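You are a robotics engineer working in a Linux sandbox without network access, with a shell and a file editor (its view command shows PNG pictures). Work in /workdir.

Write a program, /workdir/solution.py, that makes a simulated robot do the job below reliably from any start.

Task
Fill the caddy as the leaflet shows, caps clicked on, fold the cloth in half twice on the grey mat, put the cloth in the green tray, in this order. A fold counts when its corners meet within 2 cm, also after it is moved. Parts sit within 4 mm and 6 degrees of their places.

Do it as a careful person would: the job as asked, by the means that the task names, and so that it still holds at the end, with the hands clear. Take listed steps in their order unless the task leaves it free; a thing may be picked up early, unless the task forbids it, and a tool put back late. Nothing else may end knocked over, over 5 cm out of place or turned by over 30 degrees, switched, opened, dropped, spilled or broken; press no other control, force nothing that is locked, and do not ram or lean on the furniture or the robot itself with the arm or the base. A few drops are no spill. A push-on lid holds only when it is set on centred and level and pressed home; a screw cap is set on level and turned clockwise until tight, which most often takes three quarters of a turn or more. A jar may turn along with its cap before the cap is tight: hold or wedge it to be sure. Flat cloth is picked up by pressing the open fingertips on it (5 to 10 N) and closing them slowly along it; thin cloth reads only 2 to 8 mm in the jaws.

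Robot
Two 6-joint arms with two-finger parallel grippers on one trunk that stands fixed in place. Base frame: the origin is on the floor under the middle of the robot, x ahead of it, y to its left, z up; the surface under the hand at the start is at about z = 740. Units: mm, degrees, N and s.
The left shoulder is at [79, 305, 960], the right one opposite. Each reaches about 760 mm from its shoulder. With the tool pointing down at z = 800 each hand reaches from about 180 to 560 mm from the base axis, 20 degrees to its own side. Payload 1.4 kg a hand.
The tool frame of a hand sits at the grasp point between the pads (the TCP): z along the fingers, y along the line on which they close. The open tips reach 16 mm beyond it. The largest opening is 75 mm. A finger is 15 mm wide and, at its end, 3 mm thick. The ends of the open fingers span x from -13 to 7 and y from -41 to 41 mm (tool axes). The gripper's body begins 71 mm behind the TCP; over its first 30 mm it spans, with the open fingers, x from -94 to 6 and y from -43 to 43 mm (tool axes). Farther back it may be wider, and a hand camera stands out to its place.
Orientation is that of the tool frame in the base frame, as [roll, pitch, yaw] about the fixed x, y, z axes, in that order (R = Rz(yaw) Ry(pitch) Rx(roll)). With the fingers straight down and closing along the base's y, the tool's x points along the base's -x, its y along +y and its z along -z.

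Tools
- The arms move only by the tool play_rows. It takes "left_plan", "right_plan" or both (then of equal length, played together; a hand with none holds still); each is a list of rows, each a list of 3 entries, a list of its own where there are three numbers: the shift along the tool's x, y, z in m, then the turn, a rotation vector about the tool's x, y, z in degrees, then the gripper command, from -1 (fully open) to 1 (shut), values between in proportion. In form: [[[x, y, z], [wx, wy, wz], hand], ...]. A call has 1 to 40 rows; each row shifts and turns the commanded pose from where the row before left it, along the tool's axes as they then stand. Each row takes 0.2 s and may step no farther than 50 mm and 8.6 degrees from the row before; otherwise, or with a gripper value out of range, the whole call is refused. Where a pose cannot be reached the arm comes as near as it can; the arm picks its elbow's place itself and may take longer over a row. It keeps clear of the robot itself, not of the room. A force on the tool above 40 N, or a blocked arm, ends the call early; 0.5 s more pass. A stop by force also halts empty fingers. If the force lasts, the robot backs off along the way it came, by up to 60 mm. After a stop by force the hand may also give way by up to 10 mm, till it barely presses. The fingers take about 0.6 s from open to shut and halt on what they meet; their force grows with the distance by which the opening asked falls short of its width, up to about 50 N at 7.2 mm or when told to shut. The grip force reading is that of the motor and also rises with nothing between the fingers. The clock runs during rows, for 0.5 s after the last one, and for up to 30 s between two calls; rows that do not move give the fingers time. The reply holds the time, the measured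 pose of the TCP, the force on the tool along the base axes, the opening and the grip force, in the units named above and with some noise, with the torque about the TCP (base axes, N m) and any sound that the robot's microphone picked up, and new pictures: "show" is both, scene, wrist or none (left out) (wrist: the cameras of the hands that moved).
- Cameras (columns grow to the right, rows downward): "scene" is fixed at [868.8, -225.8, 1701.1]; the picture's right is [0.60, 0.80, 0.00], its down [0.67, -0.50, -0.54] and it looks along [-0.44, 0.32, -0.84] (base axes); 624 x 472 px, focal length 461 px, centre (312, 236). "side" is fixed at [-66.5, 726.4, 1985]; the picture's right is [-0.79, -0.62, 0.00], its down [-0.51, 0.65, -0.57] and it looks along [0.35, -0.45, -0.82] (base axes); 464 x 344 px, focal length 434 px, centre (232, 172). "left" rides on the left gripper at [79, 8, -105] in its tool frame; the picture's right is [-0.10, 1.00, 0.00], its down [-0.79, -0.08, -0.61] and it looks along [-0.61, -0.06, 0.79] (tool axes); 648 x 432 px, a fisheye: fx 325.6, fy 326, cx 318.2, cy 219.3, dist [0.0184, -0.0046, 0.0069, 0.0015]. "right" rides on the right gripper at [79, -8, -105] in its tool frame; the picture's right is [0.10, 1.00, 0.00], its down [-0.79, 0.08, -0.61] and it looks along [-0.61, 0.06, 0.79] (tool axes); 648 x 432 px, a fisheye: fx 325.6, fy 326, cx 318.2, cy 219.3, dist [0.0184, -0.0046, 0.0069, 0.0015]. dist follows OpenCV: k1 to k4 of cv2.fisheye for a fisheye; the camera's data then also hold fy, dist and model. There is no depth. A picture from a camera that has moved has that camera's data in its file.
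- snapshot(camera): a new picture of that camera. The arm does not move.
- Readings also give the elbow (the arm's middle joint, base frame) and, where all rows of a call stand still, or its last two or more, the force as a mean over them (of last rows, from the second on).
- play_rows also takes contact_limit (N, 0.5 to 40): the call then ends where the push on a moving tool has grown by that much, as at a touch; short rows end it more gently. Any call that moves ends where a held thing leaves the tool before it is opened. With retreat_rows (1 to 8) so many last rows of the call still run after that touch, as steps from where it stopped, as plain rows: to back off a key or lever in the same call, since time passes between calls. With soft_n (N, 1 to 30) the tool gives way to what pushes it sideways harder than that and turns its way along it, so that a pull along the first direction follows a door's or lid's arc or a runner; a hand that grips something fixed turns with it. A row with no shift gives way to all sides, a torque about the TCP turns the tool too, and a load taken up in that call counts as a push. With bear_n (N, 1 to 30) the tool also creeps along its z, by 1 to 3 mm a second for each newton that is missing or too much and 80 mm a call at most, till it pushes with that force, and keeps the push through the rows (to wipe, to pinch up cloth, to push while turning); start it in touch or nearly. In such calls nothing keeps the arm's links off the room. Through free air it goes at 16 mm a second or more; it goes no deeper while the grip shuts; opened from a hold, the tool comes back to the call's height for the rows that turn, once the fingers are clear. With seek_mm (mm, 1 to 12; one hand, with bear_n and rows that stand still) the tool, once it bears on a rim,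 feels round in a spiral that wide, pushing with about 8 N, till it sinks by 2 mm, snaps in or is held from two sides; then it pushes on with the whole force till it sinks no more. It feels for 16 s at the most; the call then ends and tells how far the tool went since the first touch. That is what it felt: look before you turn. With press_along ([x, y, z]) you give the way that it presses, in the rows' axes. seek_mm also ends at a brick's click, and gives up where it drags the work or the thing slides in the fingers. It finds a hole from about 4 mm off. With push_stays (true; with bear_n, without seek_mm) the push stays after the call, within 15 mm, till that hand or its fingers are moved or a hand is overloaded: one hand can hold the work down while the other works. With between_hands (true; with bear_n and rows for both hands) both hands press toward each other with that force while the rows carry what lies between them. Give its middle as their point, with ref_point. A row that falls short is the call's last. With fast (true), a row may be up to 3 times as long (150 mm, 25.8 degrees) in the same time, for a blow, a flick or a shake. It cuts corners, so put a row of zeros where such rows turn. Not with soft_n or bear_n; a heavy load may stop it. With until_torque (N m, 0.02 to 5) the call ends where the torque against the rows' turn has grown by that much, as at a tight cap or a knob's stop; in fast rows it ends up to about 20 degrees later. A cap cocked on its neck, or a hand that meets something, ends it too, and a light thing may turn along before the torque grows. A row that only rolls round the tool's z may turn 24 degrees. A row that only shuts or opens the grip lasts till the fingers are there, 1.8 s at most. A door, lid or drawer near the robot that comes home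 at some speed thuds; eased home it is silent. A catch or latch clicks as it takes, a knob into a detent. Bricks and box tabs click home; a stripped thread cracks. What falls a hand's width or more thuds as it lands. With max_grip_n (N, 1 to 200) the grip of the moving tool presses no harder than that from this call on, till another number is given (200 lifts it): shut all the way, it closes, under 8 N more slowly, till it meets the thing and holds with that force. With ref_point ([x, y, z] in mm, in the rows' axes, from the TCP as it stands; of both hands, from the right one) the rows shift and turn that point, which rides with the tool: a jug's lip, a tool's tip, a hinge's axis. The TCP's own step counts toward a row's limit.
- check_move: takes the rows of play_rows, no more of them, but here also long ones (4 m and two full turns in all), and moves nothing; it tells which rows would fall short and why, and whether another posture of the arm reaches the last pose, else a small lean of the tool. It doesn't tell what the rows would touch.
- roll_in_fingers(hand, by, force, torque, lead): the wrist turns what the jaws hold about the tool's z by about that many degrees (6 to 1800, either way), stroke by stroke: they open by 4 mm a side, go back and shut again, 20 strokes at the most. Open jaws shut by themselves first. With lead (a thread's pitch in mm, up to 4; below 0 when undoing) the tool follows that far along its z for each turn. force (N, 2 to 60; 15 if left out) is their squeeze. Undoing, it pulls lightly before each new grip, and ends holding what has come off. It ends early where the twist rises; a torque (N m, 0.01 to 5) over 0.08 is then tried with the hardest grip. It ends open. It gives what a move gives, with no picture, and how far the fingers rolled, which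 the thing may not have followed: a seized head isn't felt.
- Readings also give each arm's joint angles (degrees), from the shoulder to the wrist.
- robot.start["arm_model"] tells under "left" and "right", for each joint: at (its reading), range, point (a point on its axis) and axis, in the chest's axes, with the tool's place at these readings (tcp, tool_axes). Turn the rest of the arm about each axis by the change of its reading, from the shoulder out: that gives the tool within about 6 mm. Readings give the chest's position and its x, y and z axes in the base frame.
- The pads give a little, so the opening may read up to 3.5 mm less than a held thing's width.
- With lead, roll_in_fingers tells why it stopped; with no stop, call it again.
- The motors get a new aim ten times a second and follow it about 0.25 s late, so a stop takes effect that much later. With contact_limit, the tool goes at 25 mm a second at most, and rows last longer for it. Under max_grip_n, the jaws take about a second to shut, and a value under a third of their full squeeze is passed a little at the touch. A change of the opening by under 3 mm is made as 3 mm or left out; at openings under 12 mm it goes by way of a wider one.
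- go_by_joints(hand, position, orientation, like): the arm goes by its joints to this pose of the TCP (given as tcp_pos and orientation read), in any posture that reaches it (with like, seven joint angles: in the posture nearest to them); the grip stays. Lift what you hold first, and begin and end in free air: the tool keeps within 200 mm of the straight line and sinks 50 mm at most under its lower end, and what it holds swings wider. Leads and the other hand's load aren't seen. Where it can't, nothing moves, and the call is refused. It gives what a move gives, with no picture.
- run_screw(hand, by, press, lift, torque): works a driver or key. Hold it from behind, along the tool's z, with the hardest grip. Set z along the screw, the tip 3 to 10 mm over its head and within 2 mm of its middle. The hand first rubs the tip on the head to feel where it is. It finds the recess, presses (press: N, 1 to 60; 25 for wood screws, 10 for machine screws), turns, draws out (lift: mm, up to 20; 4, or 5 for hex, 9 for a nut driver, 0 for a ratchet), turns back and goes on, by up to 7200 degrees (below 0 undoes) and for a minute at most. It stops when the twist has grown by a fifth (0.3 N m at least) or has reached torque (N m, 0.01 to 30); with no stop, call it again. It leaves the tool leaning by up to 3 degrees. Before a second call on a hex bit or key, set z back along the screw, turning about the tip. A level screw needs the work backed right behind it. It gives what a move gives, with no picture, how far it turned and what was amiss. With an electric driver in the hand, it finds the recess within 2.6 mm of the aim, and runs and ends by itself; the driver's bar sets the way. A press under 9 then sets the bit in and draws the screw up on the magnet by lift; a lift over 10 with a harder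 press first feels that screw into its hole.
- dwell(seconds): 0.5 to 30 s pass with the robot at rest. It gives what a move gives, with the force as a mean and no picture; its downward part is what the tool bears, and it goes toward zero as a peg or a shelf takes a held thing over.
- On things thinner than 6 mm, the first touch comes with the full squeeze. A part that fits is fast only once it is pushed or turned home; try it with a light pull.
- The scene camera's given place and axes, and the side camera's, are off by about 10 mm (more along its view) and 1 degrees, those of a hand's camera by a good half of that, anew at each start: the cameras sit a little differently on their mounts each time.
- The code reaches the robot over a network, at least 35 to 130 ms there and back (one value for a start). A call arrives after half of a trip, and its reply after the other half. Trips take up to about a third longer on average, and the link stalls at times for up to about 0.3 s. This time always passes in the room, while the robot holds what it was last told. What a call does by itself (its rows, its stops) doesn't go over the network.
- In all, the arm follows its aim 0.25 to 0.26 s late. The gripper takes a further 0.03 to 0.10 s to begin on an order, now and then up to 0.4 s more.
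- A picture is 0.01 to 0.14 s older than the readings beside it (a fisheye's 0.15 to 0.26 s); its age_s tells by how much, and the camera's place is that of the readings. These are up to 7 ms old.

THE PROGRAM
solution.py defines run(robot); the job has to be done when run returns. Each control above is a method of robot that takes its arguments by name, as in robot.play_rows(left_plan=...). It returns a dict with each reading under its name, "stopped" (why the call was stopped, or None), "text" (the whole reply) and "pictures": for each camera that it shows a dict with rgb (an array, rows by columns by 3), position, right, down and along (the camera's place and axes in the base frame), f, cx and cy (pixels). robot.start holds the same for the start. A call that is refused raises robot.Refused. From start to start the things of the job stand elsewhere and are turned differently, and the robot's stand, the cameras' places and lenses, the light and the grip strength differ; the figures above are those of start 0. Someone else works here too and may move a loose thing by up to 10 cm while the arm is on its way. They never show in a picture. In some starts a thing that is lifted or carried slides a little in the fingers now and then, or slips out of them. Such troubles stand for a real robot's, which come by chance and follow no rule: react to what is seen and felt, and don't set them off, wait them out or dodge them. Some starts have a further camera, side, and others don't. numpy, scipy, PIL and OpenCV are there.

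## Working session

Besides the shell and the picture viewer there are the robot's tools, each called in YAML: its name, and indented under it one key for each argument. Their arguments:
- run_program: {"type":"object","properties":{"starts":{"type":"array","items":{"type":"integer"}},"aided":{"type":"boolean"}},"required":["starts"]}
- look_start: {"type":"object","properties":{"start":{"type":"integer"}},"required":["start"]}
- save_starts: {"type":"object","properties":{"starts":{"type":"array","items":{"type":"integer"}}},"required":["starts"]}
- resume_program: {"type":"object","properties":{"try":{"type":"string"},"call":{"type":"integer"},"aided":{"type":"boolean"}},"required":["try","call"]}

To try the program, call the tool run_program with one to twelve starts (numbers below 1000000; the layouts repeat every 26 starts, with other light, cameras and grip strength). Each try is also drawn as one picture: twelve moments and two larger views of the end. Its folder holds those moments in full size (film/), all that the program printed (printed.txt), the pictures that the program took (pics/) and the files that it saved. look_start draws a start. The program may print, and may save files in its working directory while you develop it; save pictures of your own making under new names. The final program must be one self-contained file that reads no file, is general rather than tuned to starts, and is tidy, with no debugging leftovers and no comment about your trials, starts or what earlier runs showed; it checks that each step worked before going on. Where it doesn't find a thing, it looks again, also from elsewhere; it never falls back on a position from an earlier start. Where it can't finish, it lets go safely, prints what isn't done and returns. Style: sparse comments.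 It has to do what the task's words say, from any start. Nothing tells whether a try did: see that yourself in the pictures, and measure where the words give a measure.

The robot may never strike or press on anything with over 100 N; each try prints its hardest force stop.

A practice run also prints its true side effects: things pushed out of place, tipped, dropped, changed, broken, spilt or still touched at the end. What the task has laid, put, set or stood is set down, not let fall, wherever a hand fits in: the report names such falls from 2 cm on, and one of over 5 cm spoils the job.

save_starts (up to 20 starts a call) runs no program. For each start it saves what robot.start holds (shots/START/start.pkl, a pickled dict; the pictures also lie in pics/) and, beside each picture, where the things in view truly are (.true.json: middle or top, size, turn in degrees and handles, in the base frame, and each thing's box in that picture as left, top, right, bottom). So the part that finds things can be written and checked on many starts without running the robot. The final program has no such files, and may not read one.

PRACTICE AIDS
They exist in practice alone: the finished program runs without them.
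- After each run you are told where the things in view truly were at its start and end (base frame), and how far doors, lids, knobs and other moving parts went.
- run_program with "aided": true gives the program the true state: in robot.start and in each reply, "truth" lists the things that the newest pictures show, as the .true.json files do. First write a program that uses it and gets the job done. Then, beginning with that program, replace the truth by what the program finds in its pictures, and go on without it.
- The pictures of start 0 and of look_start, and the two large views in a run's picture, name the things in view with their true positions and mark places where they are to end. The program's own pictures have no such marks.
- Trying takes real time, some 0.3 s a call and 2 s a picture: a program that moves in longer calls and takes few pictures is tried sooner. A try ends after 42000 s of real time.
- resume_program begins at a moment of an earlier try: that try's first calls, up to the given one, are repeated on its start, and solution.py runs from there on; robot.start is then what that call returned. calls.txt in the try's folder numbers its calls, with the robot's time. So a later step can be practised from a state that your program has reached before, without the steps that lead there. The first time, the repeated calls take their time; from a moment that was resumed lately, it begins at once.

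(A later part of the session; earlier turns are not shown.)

```bash
cd /workdir && ./cz.sh 119 | cut -c1-700; ./cv.sh 6 '119_start[03]/[vs]_0[6-9]*' '119_start2*/[vs]_*'
```

```text
== runs/119_start0
VARIANT {'hx': 27, 'hy': -2} ; l 11 z -0.9 1.4 -> 1.2 sl 4.7 o 2.1 ; r 2 z 1.2 2.0 -> 1.8 sl 3.6 o 1.9 at [ 56 139] [ 20 -146] 3.3,0.2 1.6,-1.3 at [ 19 147] [ -10 -161] 3.0,-0.2 -0.1,0.3 at [ 15 147] [ -11 -160]
FOLD_ONCE 51 37, -17, 0| 0, 18, 13| 279 308 top 29 36.1 36.1 ; l 9 z -0.6 2.1 -> 1.9 sl 0.1 o 2.9
scooped 63 27, -6, -6| 0, 18, 13| 266 288 top 29 2.7 36.1 
raised 65 28, -8, -5| 0, 18, 13| 264 290 top 36 2.7 36.1 
opened 72 30, -6, 2| 9, 8, 0| -13, -14, 6| SPREAD 44 xy 44 top 34 38.4 36.1 
 drape 1 way 133 tilt 9 z 1.9 2.3 -> 2.6 sl -24.9 o 4.0
lifted 89 29, -5, 27| 8, 2, 7| 6, -12, 36| SPREAD 40 xy 29 top 53 74.5 3.8 
STUCK missed
== runs/119_start20
VARIANT {'hx': 28, 'hy': 10} ; l 37 z 0.9 1.8 -> 1.4 sl 1.1 o 0.0 ; r 9 z -2.2 0.4 -> 0.9 sl -7.7 o 11.3 ; l 32 z 1.6 2.5 -> 2.4 sl -0.2 o 0.0 ; l 35 z 1.6 2.4 -> 2.3 sl 1.9 o 0.0 ; l 39 z 1.4 2.0 -> 2.1 sl -1.0 o 1.2 ; l 39 z 1.5 2.2 -> 1.9 sl 0.7 o 0.0
STUCK a corner of the cloth could not be picked up
== runs/119_start23
VARIANT {'hx': 28, 'hy': 10} ; l 2 z -0.6 0.5 -> 0.4 sl -0.5 o 1.2
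end UNSEEN
STUCK a pose was out of reach
== runs/119_start3
VARIANT {'hx': 27, 'hy': -2} ; l 7 z -2.2 0.5 -> 0.8 sl -9.0 o 13.4 ; r 13 z -1.8 0.7 -> 0.7 sl -4.9 o 2.0 at [ 69 159] [ 61 -152] 3.5,-1.1 1.7,-2.3 at [ 4 165] [ 4 -144] 2.5,-1.1 0.7,-0.4 at [ 4 165] [ 3 -142]
FOLD_ONCE 49 -7, -9, 15| -1, 4, 2| 295 308 top 16 35.8 35.8 ; l 9 z -0.1 2.4 -> 1.9 sl -0.1 o 2.8
scooped 59 2, -2, 3| -1, 4, 2| 284 290 top 14 2.8 35.8 
raised 61 2, -3, 2| 0, 5, 2| 284 292 top 34 2.8 35.8 
opened 68 0, -29, 6| 5, 5, 1| -17, -18, 8| SPREAD 35 xy 34 top 26 38.6 35.8 
 drape 1 way 136 tilt 10 z 0.7 2.1 -> 1.7 sl -11.7 o 4.8
lifted 84 13, -29, 24| 2, 2, 7| 0, -14, 35| SPREAD 40 xy 33 top 52 38.6 3.9 
STUCK missed
```

View /workdir/tmp/a.png

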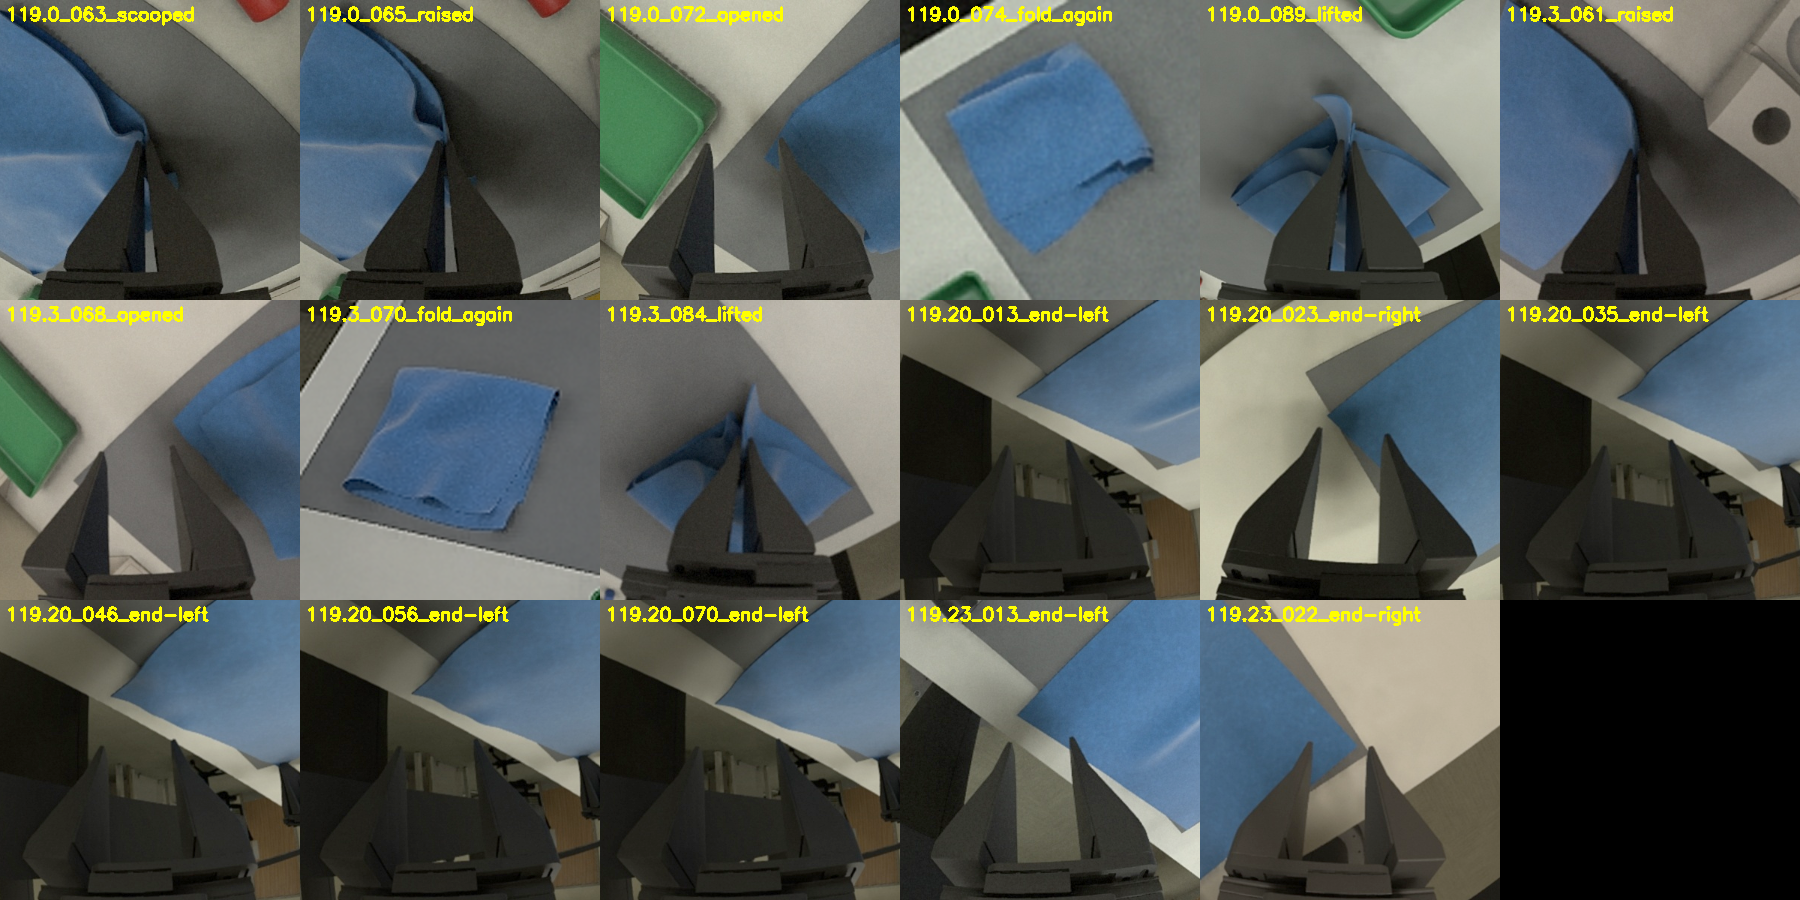

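```bash
cd /workdir && for r in 107 108 109 110; do ./cs.sh $r | cut -c1-170; done; grep -a "laid\|opened\|FOLD_ONCE\|far" runs/119_start0/out.txt | cut -c1-130 | tail -9; tail -5 runs/119_start23/text.txt | cut -c1-400; python3 - <<'E'
import camlib,numpy as np
for s in range(26):
    T=camlib.truth(s);C=np.array(T['cloth']['own_corners'])[:,:2];C=np.roll(C,-np.argmax(C[:,1]-C[:,0]),0);m=np.array(T['grey mat']['top'][:2])
    print(s,m.astype(int),(C-m)[:2].astype(int).ravel(),(np.array(T['tray']['top'][:2])).astype(int),end=' | ' if s%2==0 else '\n')
E
```

```text
== runs/107_start4
VARIANT {}
start [ 30. -316. 340.] [-14. 8. 15. 0. 0. 1.]
behind [-26. 8. 8.] [-14. 8. 15. 0. 0. 1.]
over [-13. 10. 7.] [-7. 7. 14. 0. 0. 1.]
press [-13. 11. 1.] [1. 8. 2. 0. 0. 0.]
dwell [-13. 11. 1.] [1. 8. 2. 0. 0. 0.]
risen [-13. 10. 37.] [-4. 8. 12. 0. 0. 1.]
end UNSEEN
start [-51. 263. 338.] [-9. 0. 15. 0. 0. 1.]
behind [-22. 1. 7.] [-9. 0. 15. 0. 0. 1.]
over [-6. 0. 7.] [-5. -1. 6. 0. 0. 1.]
press [-5. 0. 0.] [-5. -1. 1. 0. 0. 0.]
dwell [-5. 0. 0.] [-5. -1. 1. 0. 0. 0.]
risen [-5. 0. 36.] [-5. -1. 3. 0. 0. 1.]
end UNSEEN
== runs/108_start4
VARIANT {}
press 2 [-1. 8. 2.] [1. 6. 1. 0. 0. 0.]
risen [-1. 6. 22.] [-3. 7. 11. 0. 0. 1.]
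press 8 [-2. 8. 1.] [-1. 6. 1. 0. 0. 0.]
risen [-4. 5. 24.] [-4. 6. 11. 0. 0. 1.]
press 20 [ 2. 6. -1.] [-3. 6. 7. 0. 0. 0.]
risen [ 2. 5. 22.] [-4. 6. 10. 0. 0. 1.]
press 2 [-17. -0. 1.] [-5. -1. 1. 0. 0. 0.]
risen [-18. 3. 22.] [-5. -1. 3. 0. 0. 1.]
press 8 [-18. 2. 0.] [-5. -1. 1. 0. 0. 1.]
risen [-19. 2. 24.] [-5. -1. 3. 0. 0. 1.]
press 2 [-6. 0. 2.] [-4. -0. 1. 0. 0. 0.]
risen [-7. 1. 23.] [-5. -1. 3. 0. 0. 1.]
== runs/109_start4
VARIANT {}
start 53 -7, -6, 14| -4, 16, 14| 286 308 top 15 36.5 35.7 
press 59 -7, -6, 14| -4, 16, 14| 286 308 top 15 50.4 35.7 
risen 61 -7, -6, 14| -4, 16, 14| 286 308 top 15 50.4 35.7 
press 66 -7, -6, 14| -4, 16, 14| 286 308 top 15 50.4 35.7 
risen 68 -7, -6, 14| -4, 16, 14| 286 308 top 15 50.4 35.7 
look 71 -7, -6, 14| -4, 16, 14| 286 308 top 15 75.0 35.7 
press 78 -7, -6, 14| -4, 15, 14| 287 308 top 15 75.0 49.8 
risen 80 -7, -6, 14| -4, 15, 14| 287 308 top 15 75.0 49.8 
press 86 -7, -6, 14| -4, 15, 14| 287 308 top 15 75.0 49.6 
risen 88 -7, -6, 14| -4, 15, 14| 287 308 top 15 75.0 49.8 
look 90 -7, -6, 14| -4, 15, 14| 287 308 top 15 75.0 74.7 
== runs/110_start4
VARIANT {}
start 76 5, 4, 3| 8, 0, 12| -1, 1, 10| SPREAD 14 xy 9 top 28 35.9 35.7 
look 79 5, 4, 3| 8, 0, 12| -1, 1, 10| SPREAD 14 xy 9 top 28 35.9 74.7 
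press 85 5, 4, 3| 8, -1, 12| 5, 9, 18| SPREAD 21 xy 10 top 25 35.9 49.6 
risen 87 5, 4, 3| 8, -1, 12| 5, 9, 18| SPREAD 21 xy 10 top 25 35.9 49.8 
press 92 5, 4, 3| 9, -1, 11| 9, 18, 15| SPREAD 25 xy 20 top 24 35.9 49.6 
risen 94 5, 4, 3| 9, -1, 11| 7, 13, 12| SPREAD 19 xy 15 top 24 35.9 49.8 
look 96 5, 4, 3| 9, -1, 11| 7, 13, 12| SPREAD 19 xy 15 top 24 35.9 74.7 
press 102 6, 4, 1| 11, -4, 8| 5, 14, 2| SPREAD 20 xy 19 top 22 35.9 0.0 
risen 104 6, 4, 3| 10, -3, 10| 6, 13, 6| SPREAD 17 xy 16 top 22 35.9 0.0 
look 105 6, 4, 3| 10, -3, 10| 6, 13, 6| SPREAD 17 xy 16 top 22 35.9 0.0 
far right     35 c3   16, 147,  1| -178,   4,171| -150,  44,166| 267 308 top 177 2.1 1.9 err 1.6,-1.3
far left      37 c3   12, 147,  1|  -79, -14, 69|  -79,  26, 63| 268 308 top 76 2.1 1.9 err 3.0,-0.2
far right     38 c3   12, 147,  1|  -79, -14, 69|  -79,  26, 63| 268 308 top 76 2.1 1.9 err -0.1,0.3
laid          44 c3   12, 147,  1|  -21, -19, 17|  -15,  22,  7| 267 308 top 30 2.1 1.9 
opened        47 c3   12, 147,  1|   37, -17,  0|    0,  18, 13| 279 308 top 29 36.1 36.1 
opened        48 c3   12, 147,  1|   37, -17,  0|    0,  18, 13| 279 308 top 29 36.1 36.1 
FOLD_ONCE     51 c3   12, 147,  1|   37, -17,  0|    0,  18, 13| 279 308 top 29 36.1 36.1 
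laid          69 c3  -40,-162, 15|  -13,  24,  7|   -1,  18, 10|  -29,  -2, 14| SPREAD 35 xy 34 top 35 2.7 36.1 
opened        72 c3  -24,-174,  7|   30,  -6,  2|    9,   8,  0|  -13, -14,  6| SPREAD 44 xy 44 top 34 38.4 36.1 
24 play_rows {'right_plan': 1} 77.3 None []
25 play_rows {'right_plan': 1} 78.1 None []
26 play_rows {'right_plan': 1} 78.9 None []
27 play_rows {'right_plan': 3} 80.1 None []
28 play_rows {'right_plan': 7} 81.5 None ['right hand out of reach, approached as far as the arm can: row 4 (row 4: the arm would meet the other arm; short by 3.0 mm and 0.0 degrees)']
0 [484  45] [-211  124 -172 -179] [ 589 -276] | 1 [ 584 -255] [-151  122  -93 -178] [ 654 -588]
2 [484  -5] [-181  106 -151 -197] [ 602 -321] | 3 [484  -5] [-191   97 -133 -203] [ 680 -327]
4 [484  45] [-143  144 -108 -160] [ 662 -274] | 5 [ 434 -105] [-189  147 -152 -157] [ 625 -400]
6 [434  -5] [-195  144 -158 -160] [ 505 -336] | 7 [484 -55] [-153  116 -121 -188] [ 533 -362]
8 [484  45] [-122  163 -136 -142] [ 582 -289] | 9 [484  -5] [-181  141 -177 -164] [ 659 -333]
10 [484  -5] [-139  134  -98 -169] [ 676 -319] | 11 [484  -5] [-181  159 -179 -147] [ 663 -322]
12 [534  95] [-171  132 -134 -171] [ 695 -223] | 13 [484  45] [-182  104 -151 -200] [ 588 -255]
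14 [484 -55] [-122  125 -114 -180] [ 715 -398] | 15 [484 -55] [-200  107 -175 -197] [ 641 -386]
16 [ 434 -105] [-153  113  -88 -186] [ 643 -401] | 17 [484 -55] [-147  101  -79 -197] [ 549 -382]
18 [584  -5] [-171  132 -134 -171] [ 759 -339] | 19 [484  -5] [-162   92  -91 -205] [ 647 -322]
20 [434 -55] [-220  106 -156 -192] [ 592 -380] | 21 [484 -55] [-129  111  -98 -193] [ 708 -372]
22 [ 534 -105] [-126  149  -83 -154] [ 609 -443] | 23 [ 484 -105] [-215  118 -180 -185] [ 595 -416]
24 [ 434 -105] [-119  115  -94 -189] [ 644 -424] | 25 [484 -55] [-171  161 -129 -142] [ 612 -365]
```

```bash
cd /workdir
grep -n "def cloth_outline" -A22 src/*.py | cut -d- -f3- ; grep -n "def corners_of" -A14 src/*.py | cut -d- -f3-; ls runs/117_start4/ck* runs/118_start3/ck* runs/119_start3/ck*; grep -n "^TRAY" -A4 src/*.py; grep -n "def hand_balls" -A16 src/*.py | cut -d- -f3-
```

```text
src/f_things.py:218:def cloth_outline(views, grid, z):
    """Points round the cloth as seen from above, if it lies at that height; and which of them border on the unseen."""
    layers = tint(grid.layers(views, z), 'cloth')
    blue = np.uint8(cv2.GaussianBlur(np.float32(consensus(layers, 1.)), (3, 3), 0) > .5)
    blue = cv2.morphologyEx(blue, cv2.MORPH_OPEN, np.ones((3, 3), np.uint8))
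    contour = max(cv2.findContours(blue, cv2.RETR_EXTERNAL, cv2.CHAIN_APPROX_NONE)[0], key=cv2.contourArea, default=None)
    if contour is None or cv2.contourArea(contour) * grid.step ** 2 < 5000:
        raise Stuck('the cloth was not found')
    unseen = cv2.dilate(np.uint8(np.isnan(layers).all(0)), np.ones((5, 5), np.uint8))
    return grid.corner + grid.step * contour[:, 0, ::-1], unseen[contour[:, 0, 1], contour[:, 0, 0]] > 0


def area(polygon):
    x, y = polygon[..., 0], polygon[..., 1]
    return np.sum(x * np.roll(y, -1, -1) - y * np.roll(x, -1, -1), -1) / 2


def corners_of(outline):
    """The four points of an outline that enclose the most, anticlockwise."""
    hull = cv2.approxPolyDP(cv2.convexHull(np.float32(outline)), 1., True)[:, 0]
    fours = hull[list(combinations(range(len(hull)), 4))]
    return np.float64(fours[area(fours).argmax()])
src/f_things.py:235:def corners_of(outline):
    """The four points of an outline that enclose the most, anticlockwise."""
    hull = cv2.approxPolyDP(cv2.convexHull(np.float32(outline)), 1., True)[:, 0]
    fours = hull[list(combinations(range(len(hull)), 4))]
    return np.float64(fours[area(fours).argmax()])
runs/117_start4/ck_110_stow_267.0.pkl
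runs/117_start4/ck_79_fold-again_180.3.pkl
runs/118_start3/ck_69_fold-again_159.1.pkl
runs/119_start3/ck_49_fold-once_122.8.pkl
runs/119_start3/ck_70_fold-again_166.9.pkl
src/f_things.py:80:TRAY = Shape(brick(101, 101, 30), [box(97, 102, -102, 102, 0, 30).at(flat(0, 0, 0, yaw)) for yaw in (0, 90, 180, 270)], np.array([[0, 0, 15., 15.]]))
src/f_things.py-81-
src/f_things.py-82-
src/f_things.py-83-class Thing:
src/f_things.py-84-    def __init__(self, name, shape, colour=None):
src/b_shapes.py:100:def hand_balls(side, opening):
    fingers = np.concatenate([finger_points(opening, sign, 9) for sign in (-1, 1)])
    body = [[x, y, -86, 17] for x in (-80, -56, -32, -8) for y in (-30, 0, 30)]
    camera = [[*(MOUNT[side][0] - [x, 0, 0]), r] for x, r in ((0, 18), (25, 10), (45, 10), (65, 10))]
    return np.r_[np.c_[fingers, np.zeros(len(fingers))], body, camera, [[-44, 0, -125, 44]]]


def carry_balls(pose, balls):
    centres = pose.carry(balls[:, :3])
    return np.concatenate([centres, np.broadcast_to(balls[:, 3:], centres.shape[:-1] + (1,))], -1)
```

```bash
cd /workdir && python3 - <<'E'
from ed import *
f='src/m_cloth.py'
sub(f,"self.holding(arm, end - reach * back * way + up * UP, np.cross(UP, way)) for","self.holding(arm, end - reach * back * way + up * UP, np.cross(UP, way), pitch=-arm.facing * min(10 + up / 3, 60)) for")
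sub(f,"self.holding(arm, start - back * out + up * UP, np.cross(UP, out)) for","self.holding(arm, start - back * out + up * UP, np.cross(UP, out), pitch=-arm.facing * min(10 + up / 3, 60)) for")
sub(f,"pitch=K('pitch4', -8)","pitch=-arm.facing * K('pitch4', 8)")
sub(f,"""        for back in K('pats', (0,)):""","""        if K('spine', 1):
            quad = self.quad(self.tray.pose.p, TABLE + 14, [arm])
            k = norm(quad - spot).argmin()
            tips, wing, heel = quad[k], quad[(k + 1) % 4], quad[k - 2]
            log('   quad', *((np.roll(quad, -k, 0) - self.tray.pose.p) @ rot(2, bearing(way)))[:, :2].round())  # dev
            for share in (.15, .5):
                self.pat(arm, level(wing + share * (heel - wing) + 15 * unit(tips - wing), TABLE + 10), np.cross(UP, way))
                self.tell('spine', None, self.look(arm))  # dev
        for back in K('pats', (0,)):""")
sub('src/l_pinch.py',"room = np.minimum(gap(self.obstacles(arm)[1:], balls, 15), height + 5)","room = np.minimum(gap(self.obstacles(arm)[1:], balls, 15), height + 5)")
E
./var.sh 117 "[dict(facings=(-1,),corner=108)]" dbg cdbg cgo; python3 t34.py "dict(facings=(-1,),corner=108)" "[4,3,0]" | sed 's/  */ /g' | cut -c1-200
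```

```text
4 once tilt 27 gap 30 | gain tilt 27 gap 30 | drape -1 way -133 tilts [58. 51. 40. 24. 17. 20.]stow STUCK the cloth is out of reach ['pat', 'posture', 'posture'] ('right', array([604., 194., 750.]), -
3 once tilt 27 gap 30 | gain tilt 30 gap 30 | drape -1 way -135 tilts [62. 57. 42. 31. 15. 22.]stow STUCK the cloth is out of reach ['pat', 'posture', 'posture'] ('right', array([555., 117., 750.]), -
0 once tilt 27 gap 30 | gain tilt 27 gap 30 | drape -1 way 133 tilts [42. 42. 36. 19. 9. 30.]stow tilt 42 gap 30 | 
```

```bash
cd /workdir && python3 - <<'E'
from ed import *
f='src/m_cloth.py'
sub(f,"                end = level(self.tray","                if way[0] * K('far', 0) < 0: continue  # dev\n                end = level(self.tray")
E
./var.sh 117 "[dict(facings=(-1,),corner=105,far=1)]" dbg cdbg cgo; python3 t34.py "dict(facings=(-1,),corner=105,far=1,spine=0)" "[4,0]" | sed 's/  */ /g' | cut -c1-200
```

```text
4 once tilt 27 gap 30 | gain tilt 27 gap 30 | drape -1 way -43 tilts [60. 60. 57. 45. 48. 51.]stow tilt 60 gap 30 | 
0 once tilt 27 gap 30 | gain tilt 27 gap 30 | drape -1 way -47 tilts [60. 60. 57. 42. 30. 39.]stow tilt 60 gap 30 | 
```

resume_program:
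  try: "117_start4"
  call: 79
  aided: true

```text
start 4: the program ran to its end; ended at 295 s after 56 calls; force stops 0; side effects: wb cloth is still touched; picture: runs/120_start4/film.png
truly, at the start (base frame, mm): marker caddy middle [601.0, 348.0, 763.0], turned 131.0 degrees; black marker middle [373.0, 447.0, 755.0], turned -90.0 degrees; blue marker middle [373.0, 535.0, 755.0], turned -90.0 degrees; red marker middle [373.0, 405.0, 755.0], turned -90.0 degrees; green marker middle [373.0, 491.0, 755.0], turned -90.0 degrees; board eraser middle [580.0, 525.0, 755.0], turned 60.0 degrees; board spray bottle middle [388.0, 284.0, 798.0], turned -156.0 degrees; black marker cap middle [320.0, 331.0, 750.0], turned -85.0 degrees; blue marker cap middle [431.0, 357.0, 750.0], turned -128.0 degrees; red marker cap middle [476.0, 251.0, 751.0], turned 85.0 degrees; green marker cap middle [487.0, 554.0, 750.0], turned 136.0 degrees; cloth middle [511.0, 55.0, 744.0], its own corners [[341.0, 189.0, 743.0], [376.0, -115.0, 743.0], [681.0, -74.0, 743.0], [648.0, 213.0, 743.0]], 99% lying open; grey mat top [484.0, 45.0, 742.0], turned -90.0 degrees; tray top [662.0, -274.0, 744.0], turned -88.0 degrees
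truly, at the end (base frame, mm): marker caddy middle [601.0, 348.0, 763.0], turned 131.0 degrees; black marker middle [373.0, 447.0, 755.0], turned -90.0 degrees; blue marker middle [373.0, 535.0, 755.0], turned -90.0 degrees; red marker middle [373.0, 405.0, 755.0], turned -90.0 degrees; green marker middle [373.0, 491.0, 755.0], turned -90.0 degrees; board eraser middle [580.0, 525.0, 755.0], turned 60.0 degrees; board spray bottle middle [388.0, 284.0, 798.0], turned -156.0 degrees; black marker cap middle [320.0, 331.0, 750.0], turned -85.0 degrees; blue marker cap middle [431.0, 357.0, 750.0], turned -128.0 degrees; red marker cap middle [476.0, 251.0, 751.0], turned 85.0 degrees; green marker cap middle [487.0, 554.0, 750.0], turned 136.0 degrees; cloth middle [619.0, -235.0, 757.0], its own corners [[620.0, -91.0, 743.0], [741.0, -345.0, 745.0], [747.0, -338.0, 746.0], [593.0, -101.0, 743.0]], 38% lying open; grey mat top [484.0, 45.0, 742.0], turned -90.0 degrees; tray top [662.0, -274.0, 744.0], turned -88.0 degrees; green tray middle [662.0, -274.0, 755.0], turned -88.0 degrees; grey blank module middle [719.0, -515.0, 762.0], turned -93.0 degrees
calls 135 real 175
```

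```bash
cd /workdir && ./cs.sh 120 | cut -c1-200; ./cv.sh 4 '120*/[vs]_*'
```

```text
== runs/120_start4
VARIANT {'facings': (-1,), 'corner': 105, 'far': 1}
 drape -1 way -41 tilts [60. 60. 57. 42. 42. 47.] pinch right tilt 9 z -0.2 -0.4 -> -0.7 inner slid -26.9 opening 1.9
lifted 93 -16, 15, 22| 1, -1, 5| -19, 20, 25| SPREAD 37 xy 28 top 60 74.9 1.9 
laid 96 26, 4, 0| -2, -1, 5| 285 291 top 40 74.9 1.7 
opened 99 26, 4, 0| -6, -7, 5| 287 287 top 39 74.9 23.8 
 quad [119. -5.] [-158. 101.] [-215. -19.] [ -38. -103.]
spine 113 28, 4, 0| -6, -7, 5| 286 287 top 40 74.9 0.0 
spine 125 28, 7, 0| -3, -4, 4| 283 285 top 40 74.9 0.0 
STUCK a straight move is out of reach
```

View /workdir/tmp/a.png

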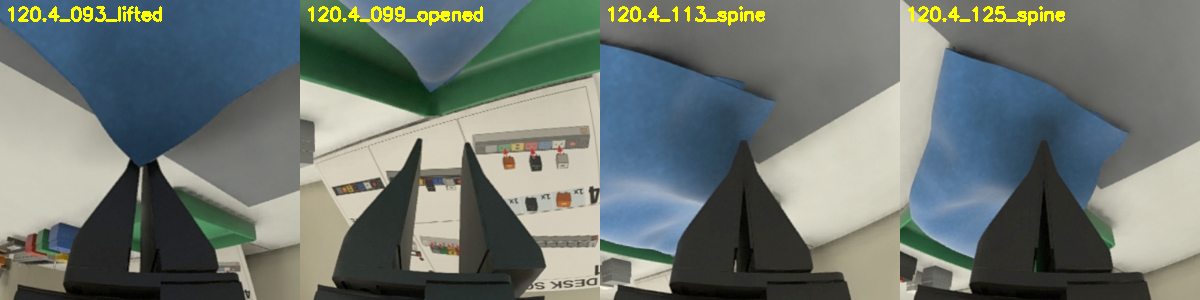

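```bash
cd /workdir && python3 - <<'E'
from ed import *
f='src/m_cloth.py'
sub(f,"if self.corners()[:, 2].min() < MAT + 12: raise","if self.corners()[:, 2].min() < MAT + 12 or arm.opening < 3: raise")
E
./var.sh 117 "[dict(facings=(-1,),corner=95,far=1,deepest=19,more=30)]" dbg cdbg cgo
```

```text
(no output)
```

resume_program:
  try: "117_start4"
  call: 79
  aided: true

```text
start 4: the program ran to its end; ended at 306 s after 56 calls; force stops 0; side effects: none; picture: runs/121_start4/film.png
truly, at the start (base frame, mm): marker caddy middle [601.0, 348.0, 763.0], turned 131.0 degrees; black marker middle [373.0, 447.0, 755.0], turned -90.0 degrees; blue marker middle [373.0, 535.0, 755.0], turned -90.0 degrees; red marker middle [373.0, 405.0, 755.0], turned -90.0 degrees; green marker middle [373.0, 491.0, 755.0], turned -90.0 degrees; board eraser middle [580.0, 525.0, 755.0], turned 60.0 degrees; board spray bottle middle [388.0, 284.0, 798.0], turned -156.0 degrees; black marker cap middle [320.0, 331.0, 750.0], turned -85.0 degrees; blue marker cap middle [431.0, 357.0, 750.0], turned -128.0 degrees; red marker cap middle [476.0, 251.0, 751.0], turned 85.0 degrees; green marker cap middle [487.0, 554.0, 750.0], turned 136.0 degrees; cloth middle [511.0, 55.0, 744.0], its own corners [[341.0, 189.0, 743.0], [376.0, -115.0, 743.0], [681.0, -74.0, 743.0], [648.0, 213.0, 743.0]], 99% lying open; grey mat top [484.0, 45.0, 742.0], turned -90.0 degrees; tray top [662.0, -274.0, 744.0], turned -88.0 degrees
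truly, at the end (base frame, mm): marker caddy middle [601.0, 348.0, 763.0], turned 131.0 degrees; black marker middle [373.0, 447.0, 755.0], turned -90.0 degrees; blue marker middle [373.0, 535.0, 755.0], turned -90.0 degrees; red marker middle [373.0, 405.0, 755.0], turned -90.0 degrees; green marker middle [373.0, 491.0, 755.0], turned -90.0 degrees; board eraser middle [580.0, 525.0, 755.0], turned 60.0 degrees; board spray bottle middle [388.0, 284.0, 798.0], turned -156.0 degrees; black marker cap middle [320.0, 331.0, 750.0], turned -85.0 degrees; blue marker cap middle [431.0, 357.0, 750.0], turned -128.0 degrees; red marker cap middle [476.0, 251.0, 751.0], turned 85.0 degrees; green marker cap middle [487.0, 554.0, 750.0], turned 136.0 degrees; cloth middle [680.0, -278.0, 751.0], its own corners [[746.0, -354.0, 747.0], [746.0, -352.0, 745.0], [753.0, -340.0, 747.0], [743.0, -350.0, 750.0]], 24% lying open; grey mat top [484.0, 45.0, 742.0], turned -90.0 degrees; tray top [662.0, -274.0, 744.0], turned -88.0 degrees
calls 135 real 221
```

```bash
cd /workdir && ./cs.sh 121 | cut -c1-200; ./cv.sh 3 '121*/[vs]_*'
```

```text
== runs/121_start4
VARIANT {'facings': (-1,), 'corner': 95, 'far': 1, 'deepest': 19, 'more': 30}
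 drape -1 way -41 tilts [60. 60. 57. 42. 42. 46.] pinch right tilt 9 z 0.6 -0.7 -> -0.5 inner slid -31.2 opening 4.0
lifted 95 5, -4, 13| 2, -6, -4| -7, 7, 21| SPREAD 30 xy 16 top 71 74.9 4.0 
laid 98 -1, -1, 14| 4, -6, -2| -15, 8, 15| SPREAD 29 xy 24 top 49 74.9 4.0 
opened 101 2, -1, 23| -10, -4, 2| -1, 4, 23| SPREAD 24 xy 12 top 43 74.9 23.9 
 quad [147. -12.] [ 23. 103.] [-95. 14.] [ 11. -91.]
spine 114 2, -1, 23| -10, -4, 2| -1, 4, 23| SPREAD 24 xy 12 top 42 74.9 0.0 
spine 122 1, -1, 22| -10, -4, 2| -2, 4, 23| SPREAD 24 xy 11 top 42 74.9 0.0 
patted 133 -9, -13, 0| -8, -11, -2| -11, -9, 3| SPREAD 16 xy 16 top 25 74.9 0.0 
STOW 135 -9, -13, 0| -8, -11, -2| -11, -9, 3| SPREAD 16 xy 16 top 25 74.9 0.0 
```

View /workdir/tmp/a.png

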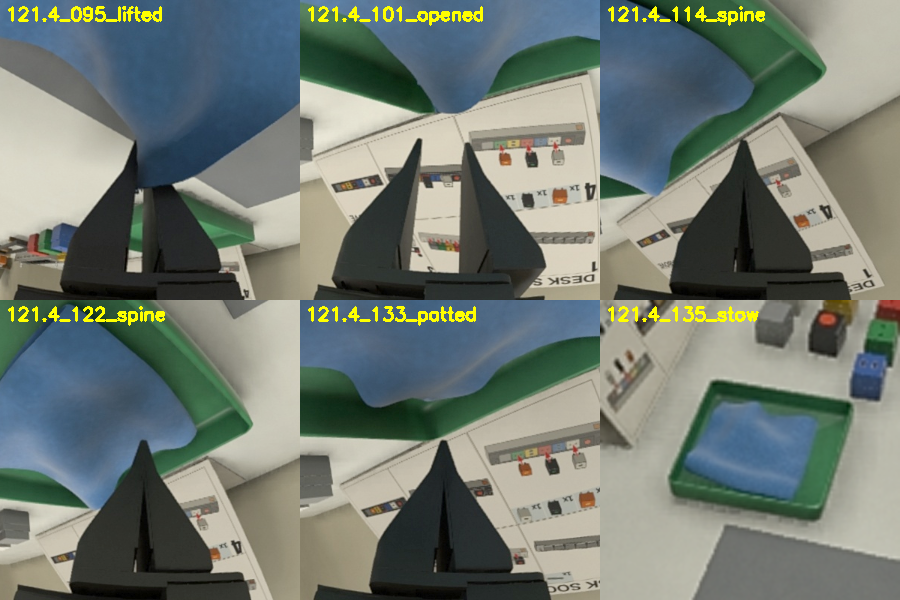

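```bash
cd /workdir
./cv.sh 5 '119_start0/[vs]_0[0-5]*'; python3 tr.py 119_start0 left 12 22 | cut -c1-150;  python3 tr.py 119_start0 left 38 47 | cut -c1-150
```

```text
12 [286. 159. 800.] [173.   5.  53.] 34.4 [273. 169.  -1.] [ 312. -134.    1.] [617. -90.   1.] [580. 196.   1.]
13 [286. 159. 800.] [173.   5.  53.] 34.4 [273. 169.  -1.] [ 312. -134.    1.] [617. -90.   1.] [580. 196.   1.]
14 [282. 159. 772.] [173.   8.  52.] 34.4 [273. 169.  -1.] [ 312. -134.    1.] [617. -90.   1.] [580. 196.   1.]
15 [282. 159. 768.] [174.   8.  52.] 34.4 [273. 169.  -1.] [ 312. -134.    1.] [617. -90.   1.] [580. 196.   1.]
16 [284. 157. 760.] [176.   8.  53.] 34.2 [275. 168.   7.] [ 312. -134.    1.] [617. -90.   1.] [580. 196.   1.]
17 [284. 157. 760.] [175.   8.  53.] 34.2 [275. 168.   8.] [ 312. -134.    1.] [617. -90.   1.] [580. 196.   1.]
18 [299. 144. 761.] [173.   9.  52.] 2.1 [302. 149.  10.] [ 312. -134.    1.] [617. -90.   1.] [571. 202.   1.]
19 [300. 144. 762.] [173.   8.  52.] 2.1 [302. 149.  11.] [ 312. -134.    1.] [617. -90.   1.] [571. 202.   1.]
20 [300. 144. 762.] [173.   8.  52.] 2.1 [302. 149.  11.] [ 312. -134.    1.] [617. -90.   1.] [571. 202.   1.]
21 [300. 144. 762.] [173.   8.  52.] 2.1 [302. 149.  11.] [ 312. -134.    1.] [617. -90.   1.] [571. 202.   1.]
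22 [300. 144. 762.] [173.   8.  52.] 2.1 [302. 149.  11.] [ 312. -134.    1.] [617. -90.   1.] [571. 202.   1.]
38 [418. 174. 821.] [178.   1. 118.] 2.1 [417. 178.  70.] [394. -89.  64.] [ 473. -115.    1.] [496. 192.   1.]
39 [457. 170. 781.] [179.   1. 131.] 2.1 [457. 173.  31.] [438. -93.  24.] [ 473. -115.    1.] [496. 192.   1.]
40 [475. 168. 768.] [179.   0. 131.] 2.1 [474. 172.  18.] [460. -92.   8.] [ 473. -115.    1.] [496. 192.   1.]
41 [476. 169. 768.] [179.   0. 131.] 2.1 [474. 173.  19.] [460. -92.   8.] [ 473. -115.    1.] [496. 192.   1.]
42 [476. 169. 768.] [179.   0. 132.] 2.1 [475. 173.  18.] [460. -92.   8.] [ 473. -115.    1.] [496. 192.   1.]
43 [476. 169. 768.] [179.   0. 132.] 2.1 [475. 173.  18.] [458. -93.   7.] [ 473. -115.    1.] [496. 192.   1.]
44 [476. 169. 768.] [179.   0. 132.] 2.1 [475. 173.  18.] [458. -93.   8.] [ 473. -115.    1.] [496. 192.   1.]
45 [492. 182. 765.] [178.   0. 132.] 36.1 [498. 166.  26.] [473. -96.  14.] [ 473. -115.    1.] [496. 192.   1.]
46 [507. 195. 802.] [178.  -0. 131.] 36.1 [533. 175.   1.] [473. -97.  14.] [ 473. -115.    1.] [496. 192.   1.]
47 [508. 196. 803.] [178.   0. 132.] 36.1 [533. 175.   1.] [473. -97.  14.] [ 473. -115.    1.] [496. 192.   1.]
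```

View /workdir/tmp/a.png

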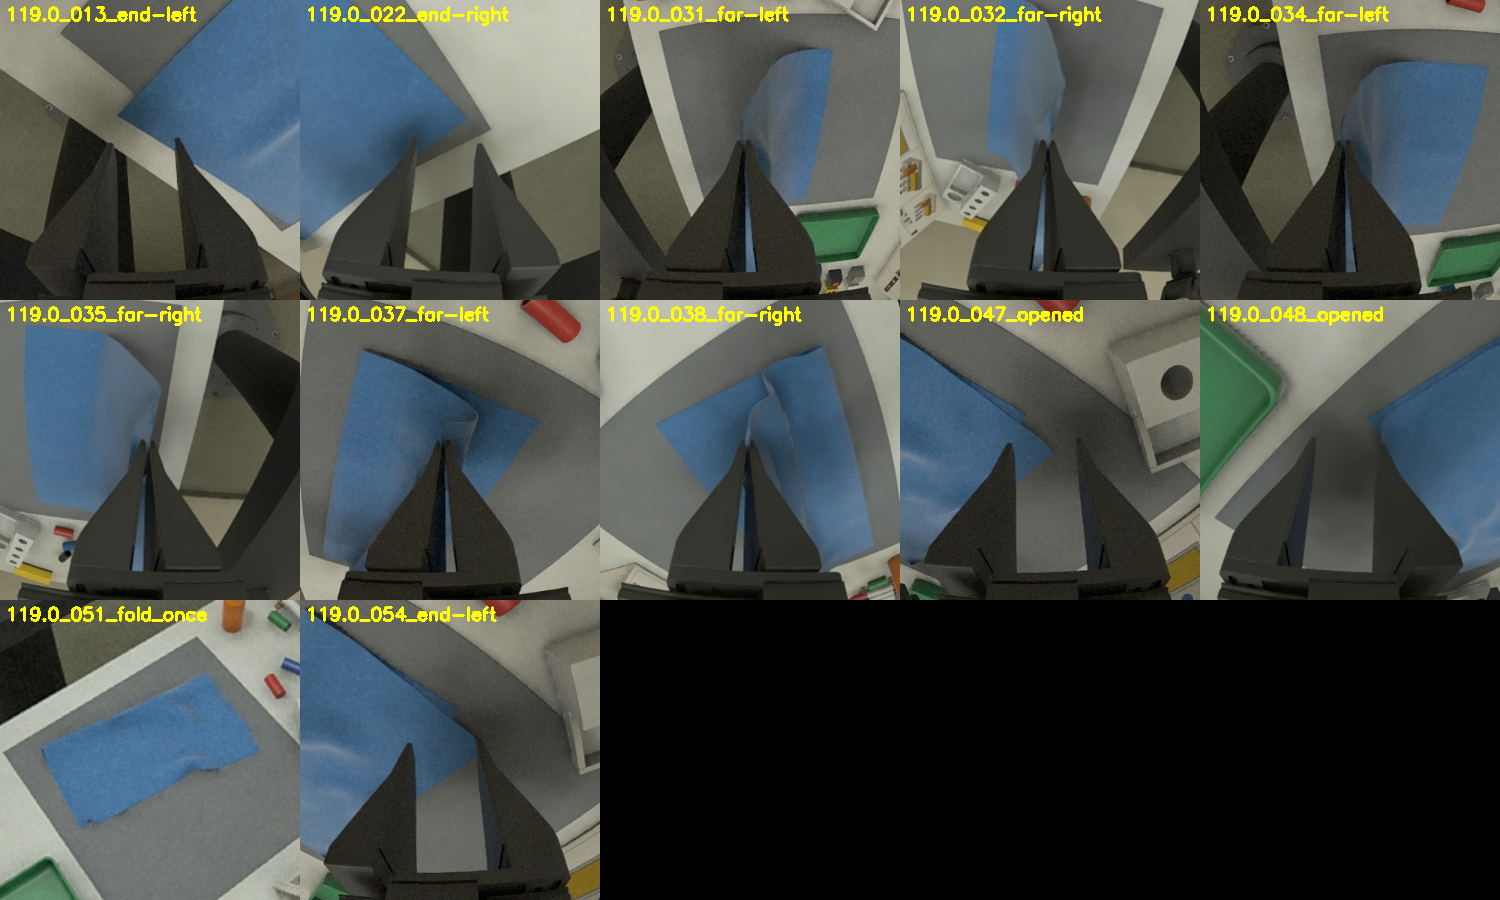

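```bash
cd /workdir && python3 tr.py 119_start23 right 24 28 | cut -c1-60; python3 tr.py 119_start23 left 27 28 | cut -c1-60; python3 - <<'E'
import cv2
im=cv2.imread('runs/119_start23/film.png');print(im.shape);h=im.shape[0]
cv2.imwrite('tmp/a.png',cv2.resize(im[int(h*.58):],None,fx=.7,fy=.7))
E
grep -ah "would meet" runs/*/text.txt | sed 's/.*(row/(row/' | cut -c8-50 | sort | uniq -c
```

```text
24 [ 309. -280.  765.] [180. -28. -38.] 33.6 [275.   7.  -1.
25 [ 307. -281.  766.] [179. -28. -38.] 33.6 [275.   7.  -1.
26 [ 308. -280.  757.] [177. -28. -37.] 33.6 [275.   8.  -1.
27 [ 307. -279.  755.] [178. -28. -37.] 33.4 [275.   8.  -1.
28 [ 312. -272.  755.] [178. -28. -37.] 16.8 [275.   8.  -1.
27 [290.  -5. 760.] [179.  -1.  52.] 1.2 [275.   8.  -1.] [ 
28 [290.  -5. 760.] [179.  -1.  52.] 1.2 [275.   8.  -1.] [ 
(1000, 1280, 3)
      4  the arm would meet the other arm; short by
      1  the arm would meet the robot's body; short
      2 : the arm would meet the other arm; short b
    147 : the arm would meet the robot's body; shor
```

View /workdir/tmp/a.png

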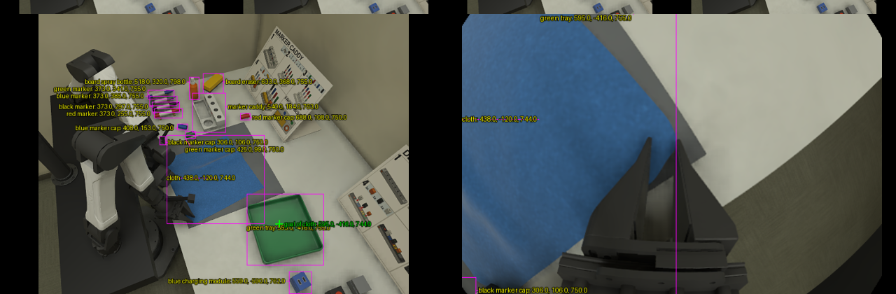

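```bash
cd /workdir && grep -n "^def gap" -A12 src/b_shapes.py | cut -d- -f2-; python3 - <<'E'
import pickle,numpy as np,glob,re
src = open('solution.py').read(); G = {'__name__': 'x'}; exec(src, G); globals().update({k: v for k, v in G.items() if k[0] != '_'})
for t in glob.glob('runs/*/text.txt'):
    N=[int(l.split()[0]) for l in open(t) if 'other arm' in l and 'play_rows' in l]
    if not N: continue
    f=open(t.replace('text.txt','log.pkl'),'rb');d=undump('tmp/cal/23.pkl');L,R=d['arms']
    while True:
        try:n,name,kw,r=pickle.load(f)
        except Exception:break
        if n in N and 'left_tcp_pos' in r:
            L.read(r);R.read(r);a,b=L.balls(L.q,L.opening),R.balls(R.q,R.opening);D=norm(a[:,None,:3]-b[:,:3])-a[:,None,3]-b[:,3];i,j=np.unravel_index(D.argmin(),D.shape)
            print(t,n,gap(L.solids(),b,200),gap(R.solids(),a,200),i-len(a),j-len(b),a[i],b[j],R.q)
E
```

```text
74:def gap(solids, balls, cap=30.):
    """Least distance, up to cap, from balls (..., n, 4: centre and radius) to solids."""
    points = balls.reshape(-1, 4)
    least, (x, y, z, radius) = np.full(len(points), cap), np.ascontiguousarray(points.T)
    for solid in solids:
        reach, near = np.abs(solid.pose.R) @ solid.half + solid.pad + cap, np.arange(len(points))
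        for axis, values in ((2, z), (0, x), (1, y)):
            near = near[np.abs(values[near] - solid.pose.p[axis]) < reach[axis] + radius[near]]
        least[near] = np.minimum(least[near], solid.distance(points[near, :3]) - solid.pad - radius[near])
    return least.reshape(balls.shape[:-1]).min(-1)


def along(corners, step, closed=True):
runs/008_start8/text.txt 98 17 17 -1 -1 [ 324.2  146.5 1138.1   40. ] [ 304.    51.6 1139.1   40. ] [50.8 30.5 68.9 81.4 -0.1 50.6]
runs/008_start8/text.txt 99 4 5 -15 -53 [ 328.8  110.7 1031.6   17. ] [ 333.7   88.4 1031.8    0. ] [50.2 30.6 68.7 81.6  0.  50.6]
runs/014_start3/text.txt 166 -1 3 -24 -25 [345.   -6.3 844.7  17. ] [353.2 -26.8 843.9   0. ] [31.9 38.8 98.2 41.5  0.3 -9.3]
runs/119_start23/text.txt 28 32 35 -1 -1 [252.2 -64.6 931.6  40. ] [ 223.2 -169.1  892.6   40. ] [  32.1   23.7  157.8  -10.4  -26.3 -112.9]
runs/052_start3/text.txt 126 -9 -1 -57 -8 [363.   -7.4 914.7   0. ] [400.7 -15.  896.5  44. ] [ 34.3  48.9  85.9  31.8  26.6 -53.4]
runs/072_start3/text.txt 178 2 17 -2 -1 [ 277.    36.5 1030.2   44. ] [218.7 -36.9 990.7  40. ] [ 52.9  14.9 125.9  46.6 -11.8 -48. ]
```

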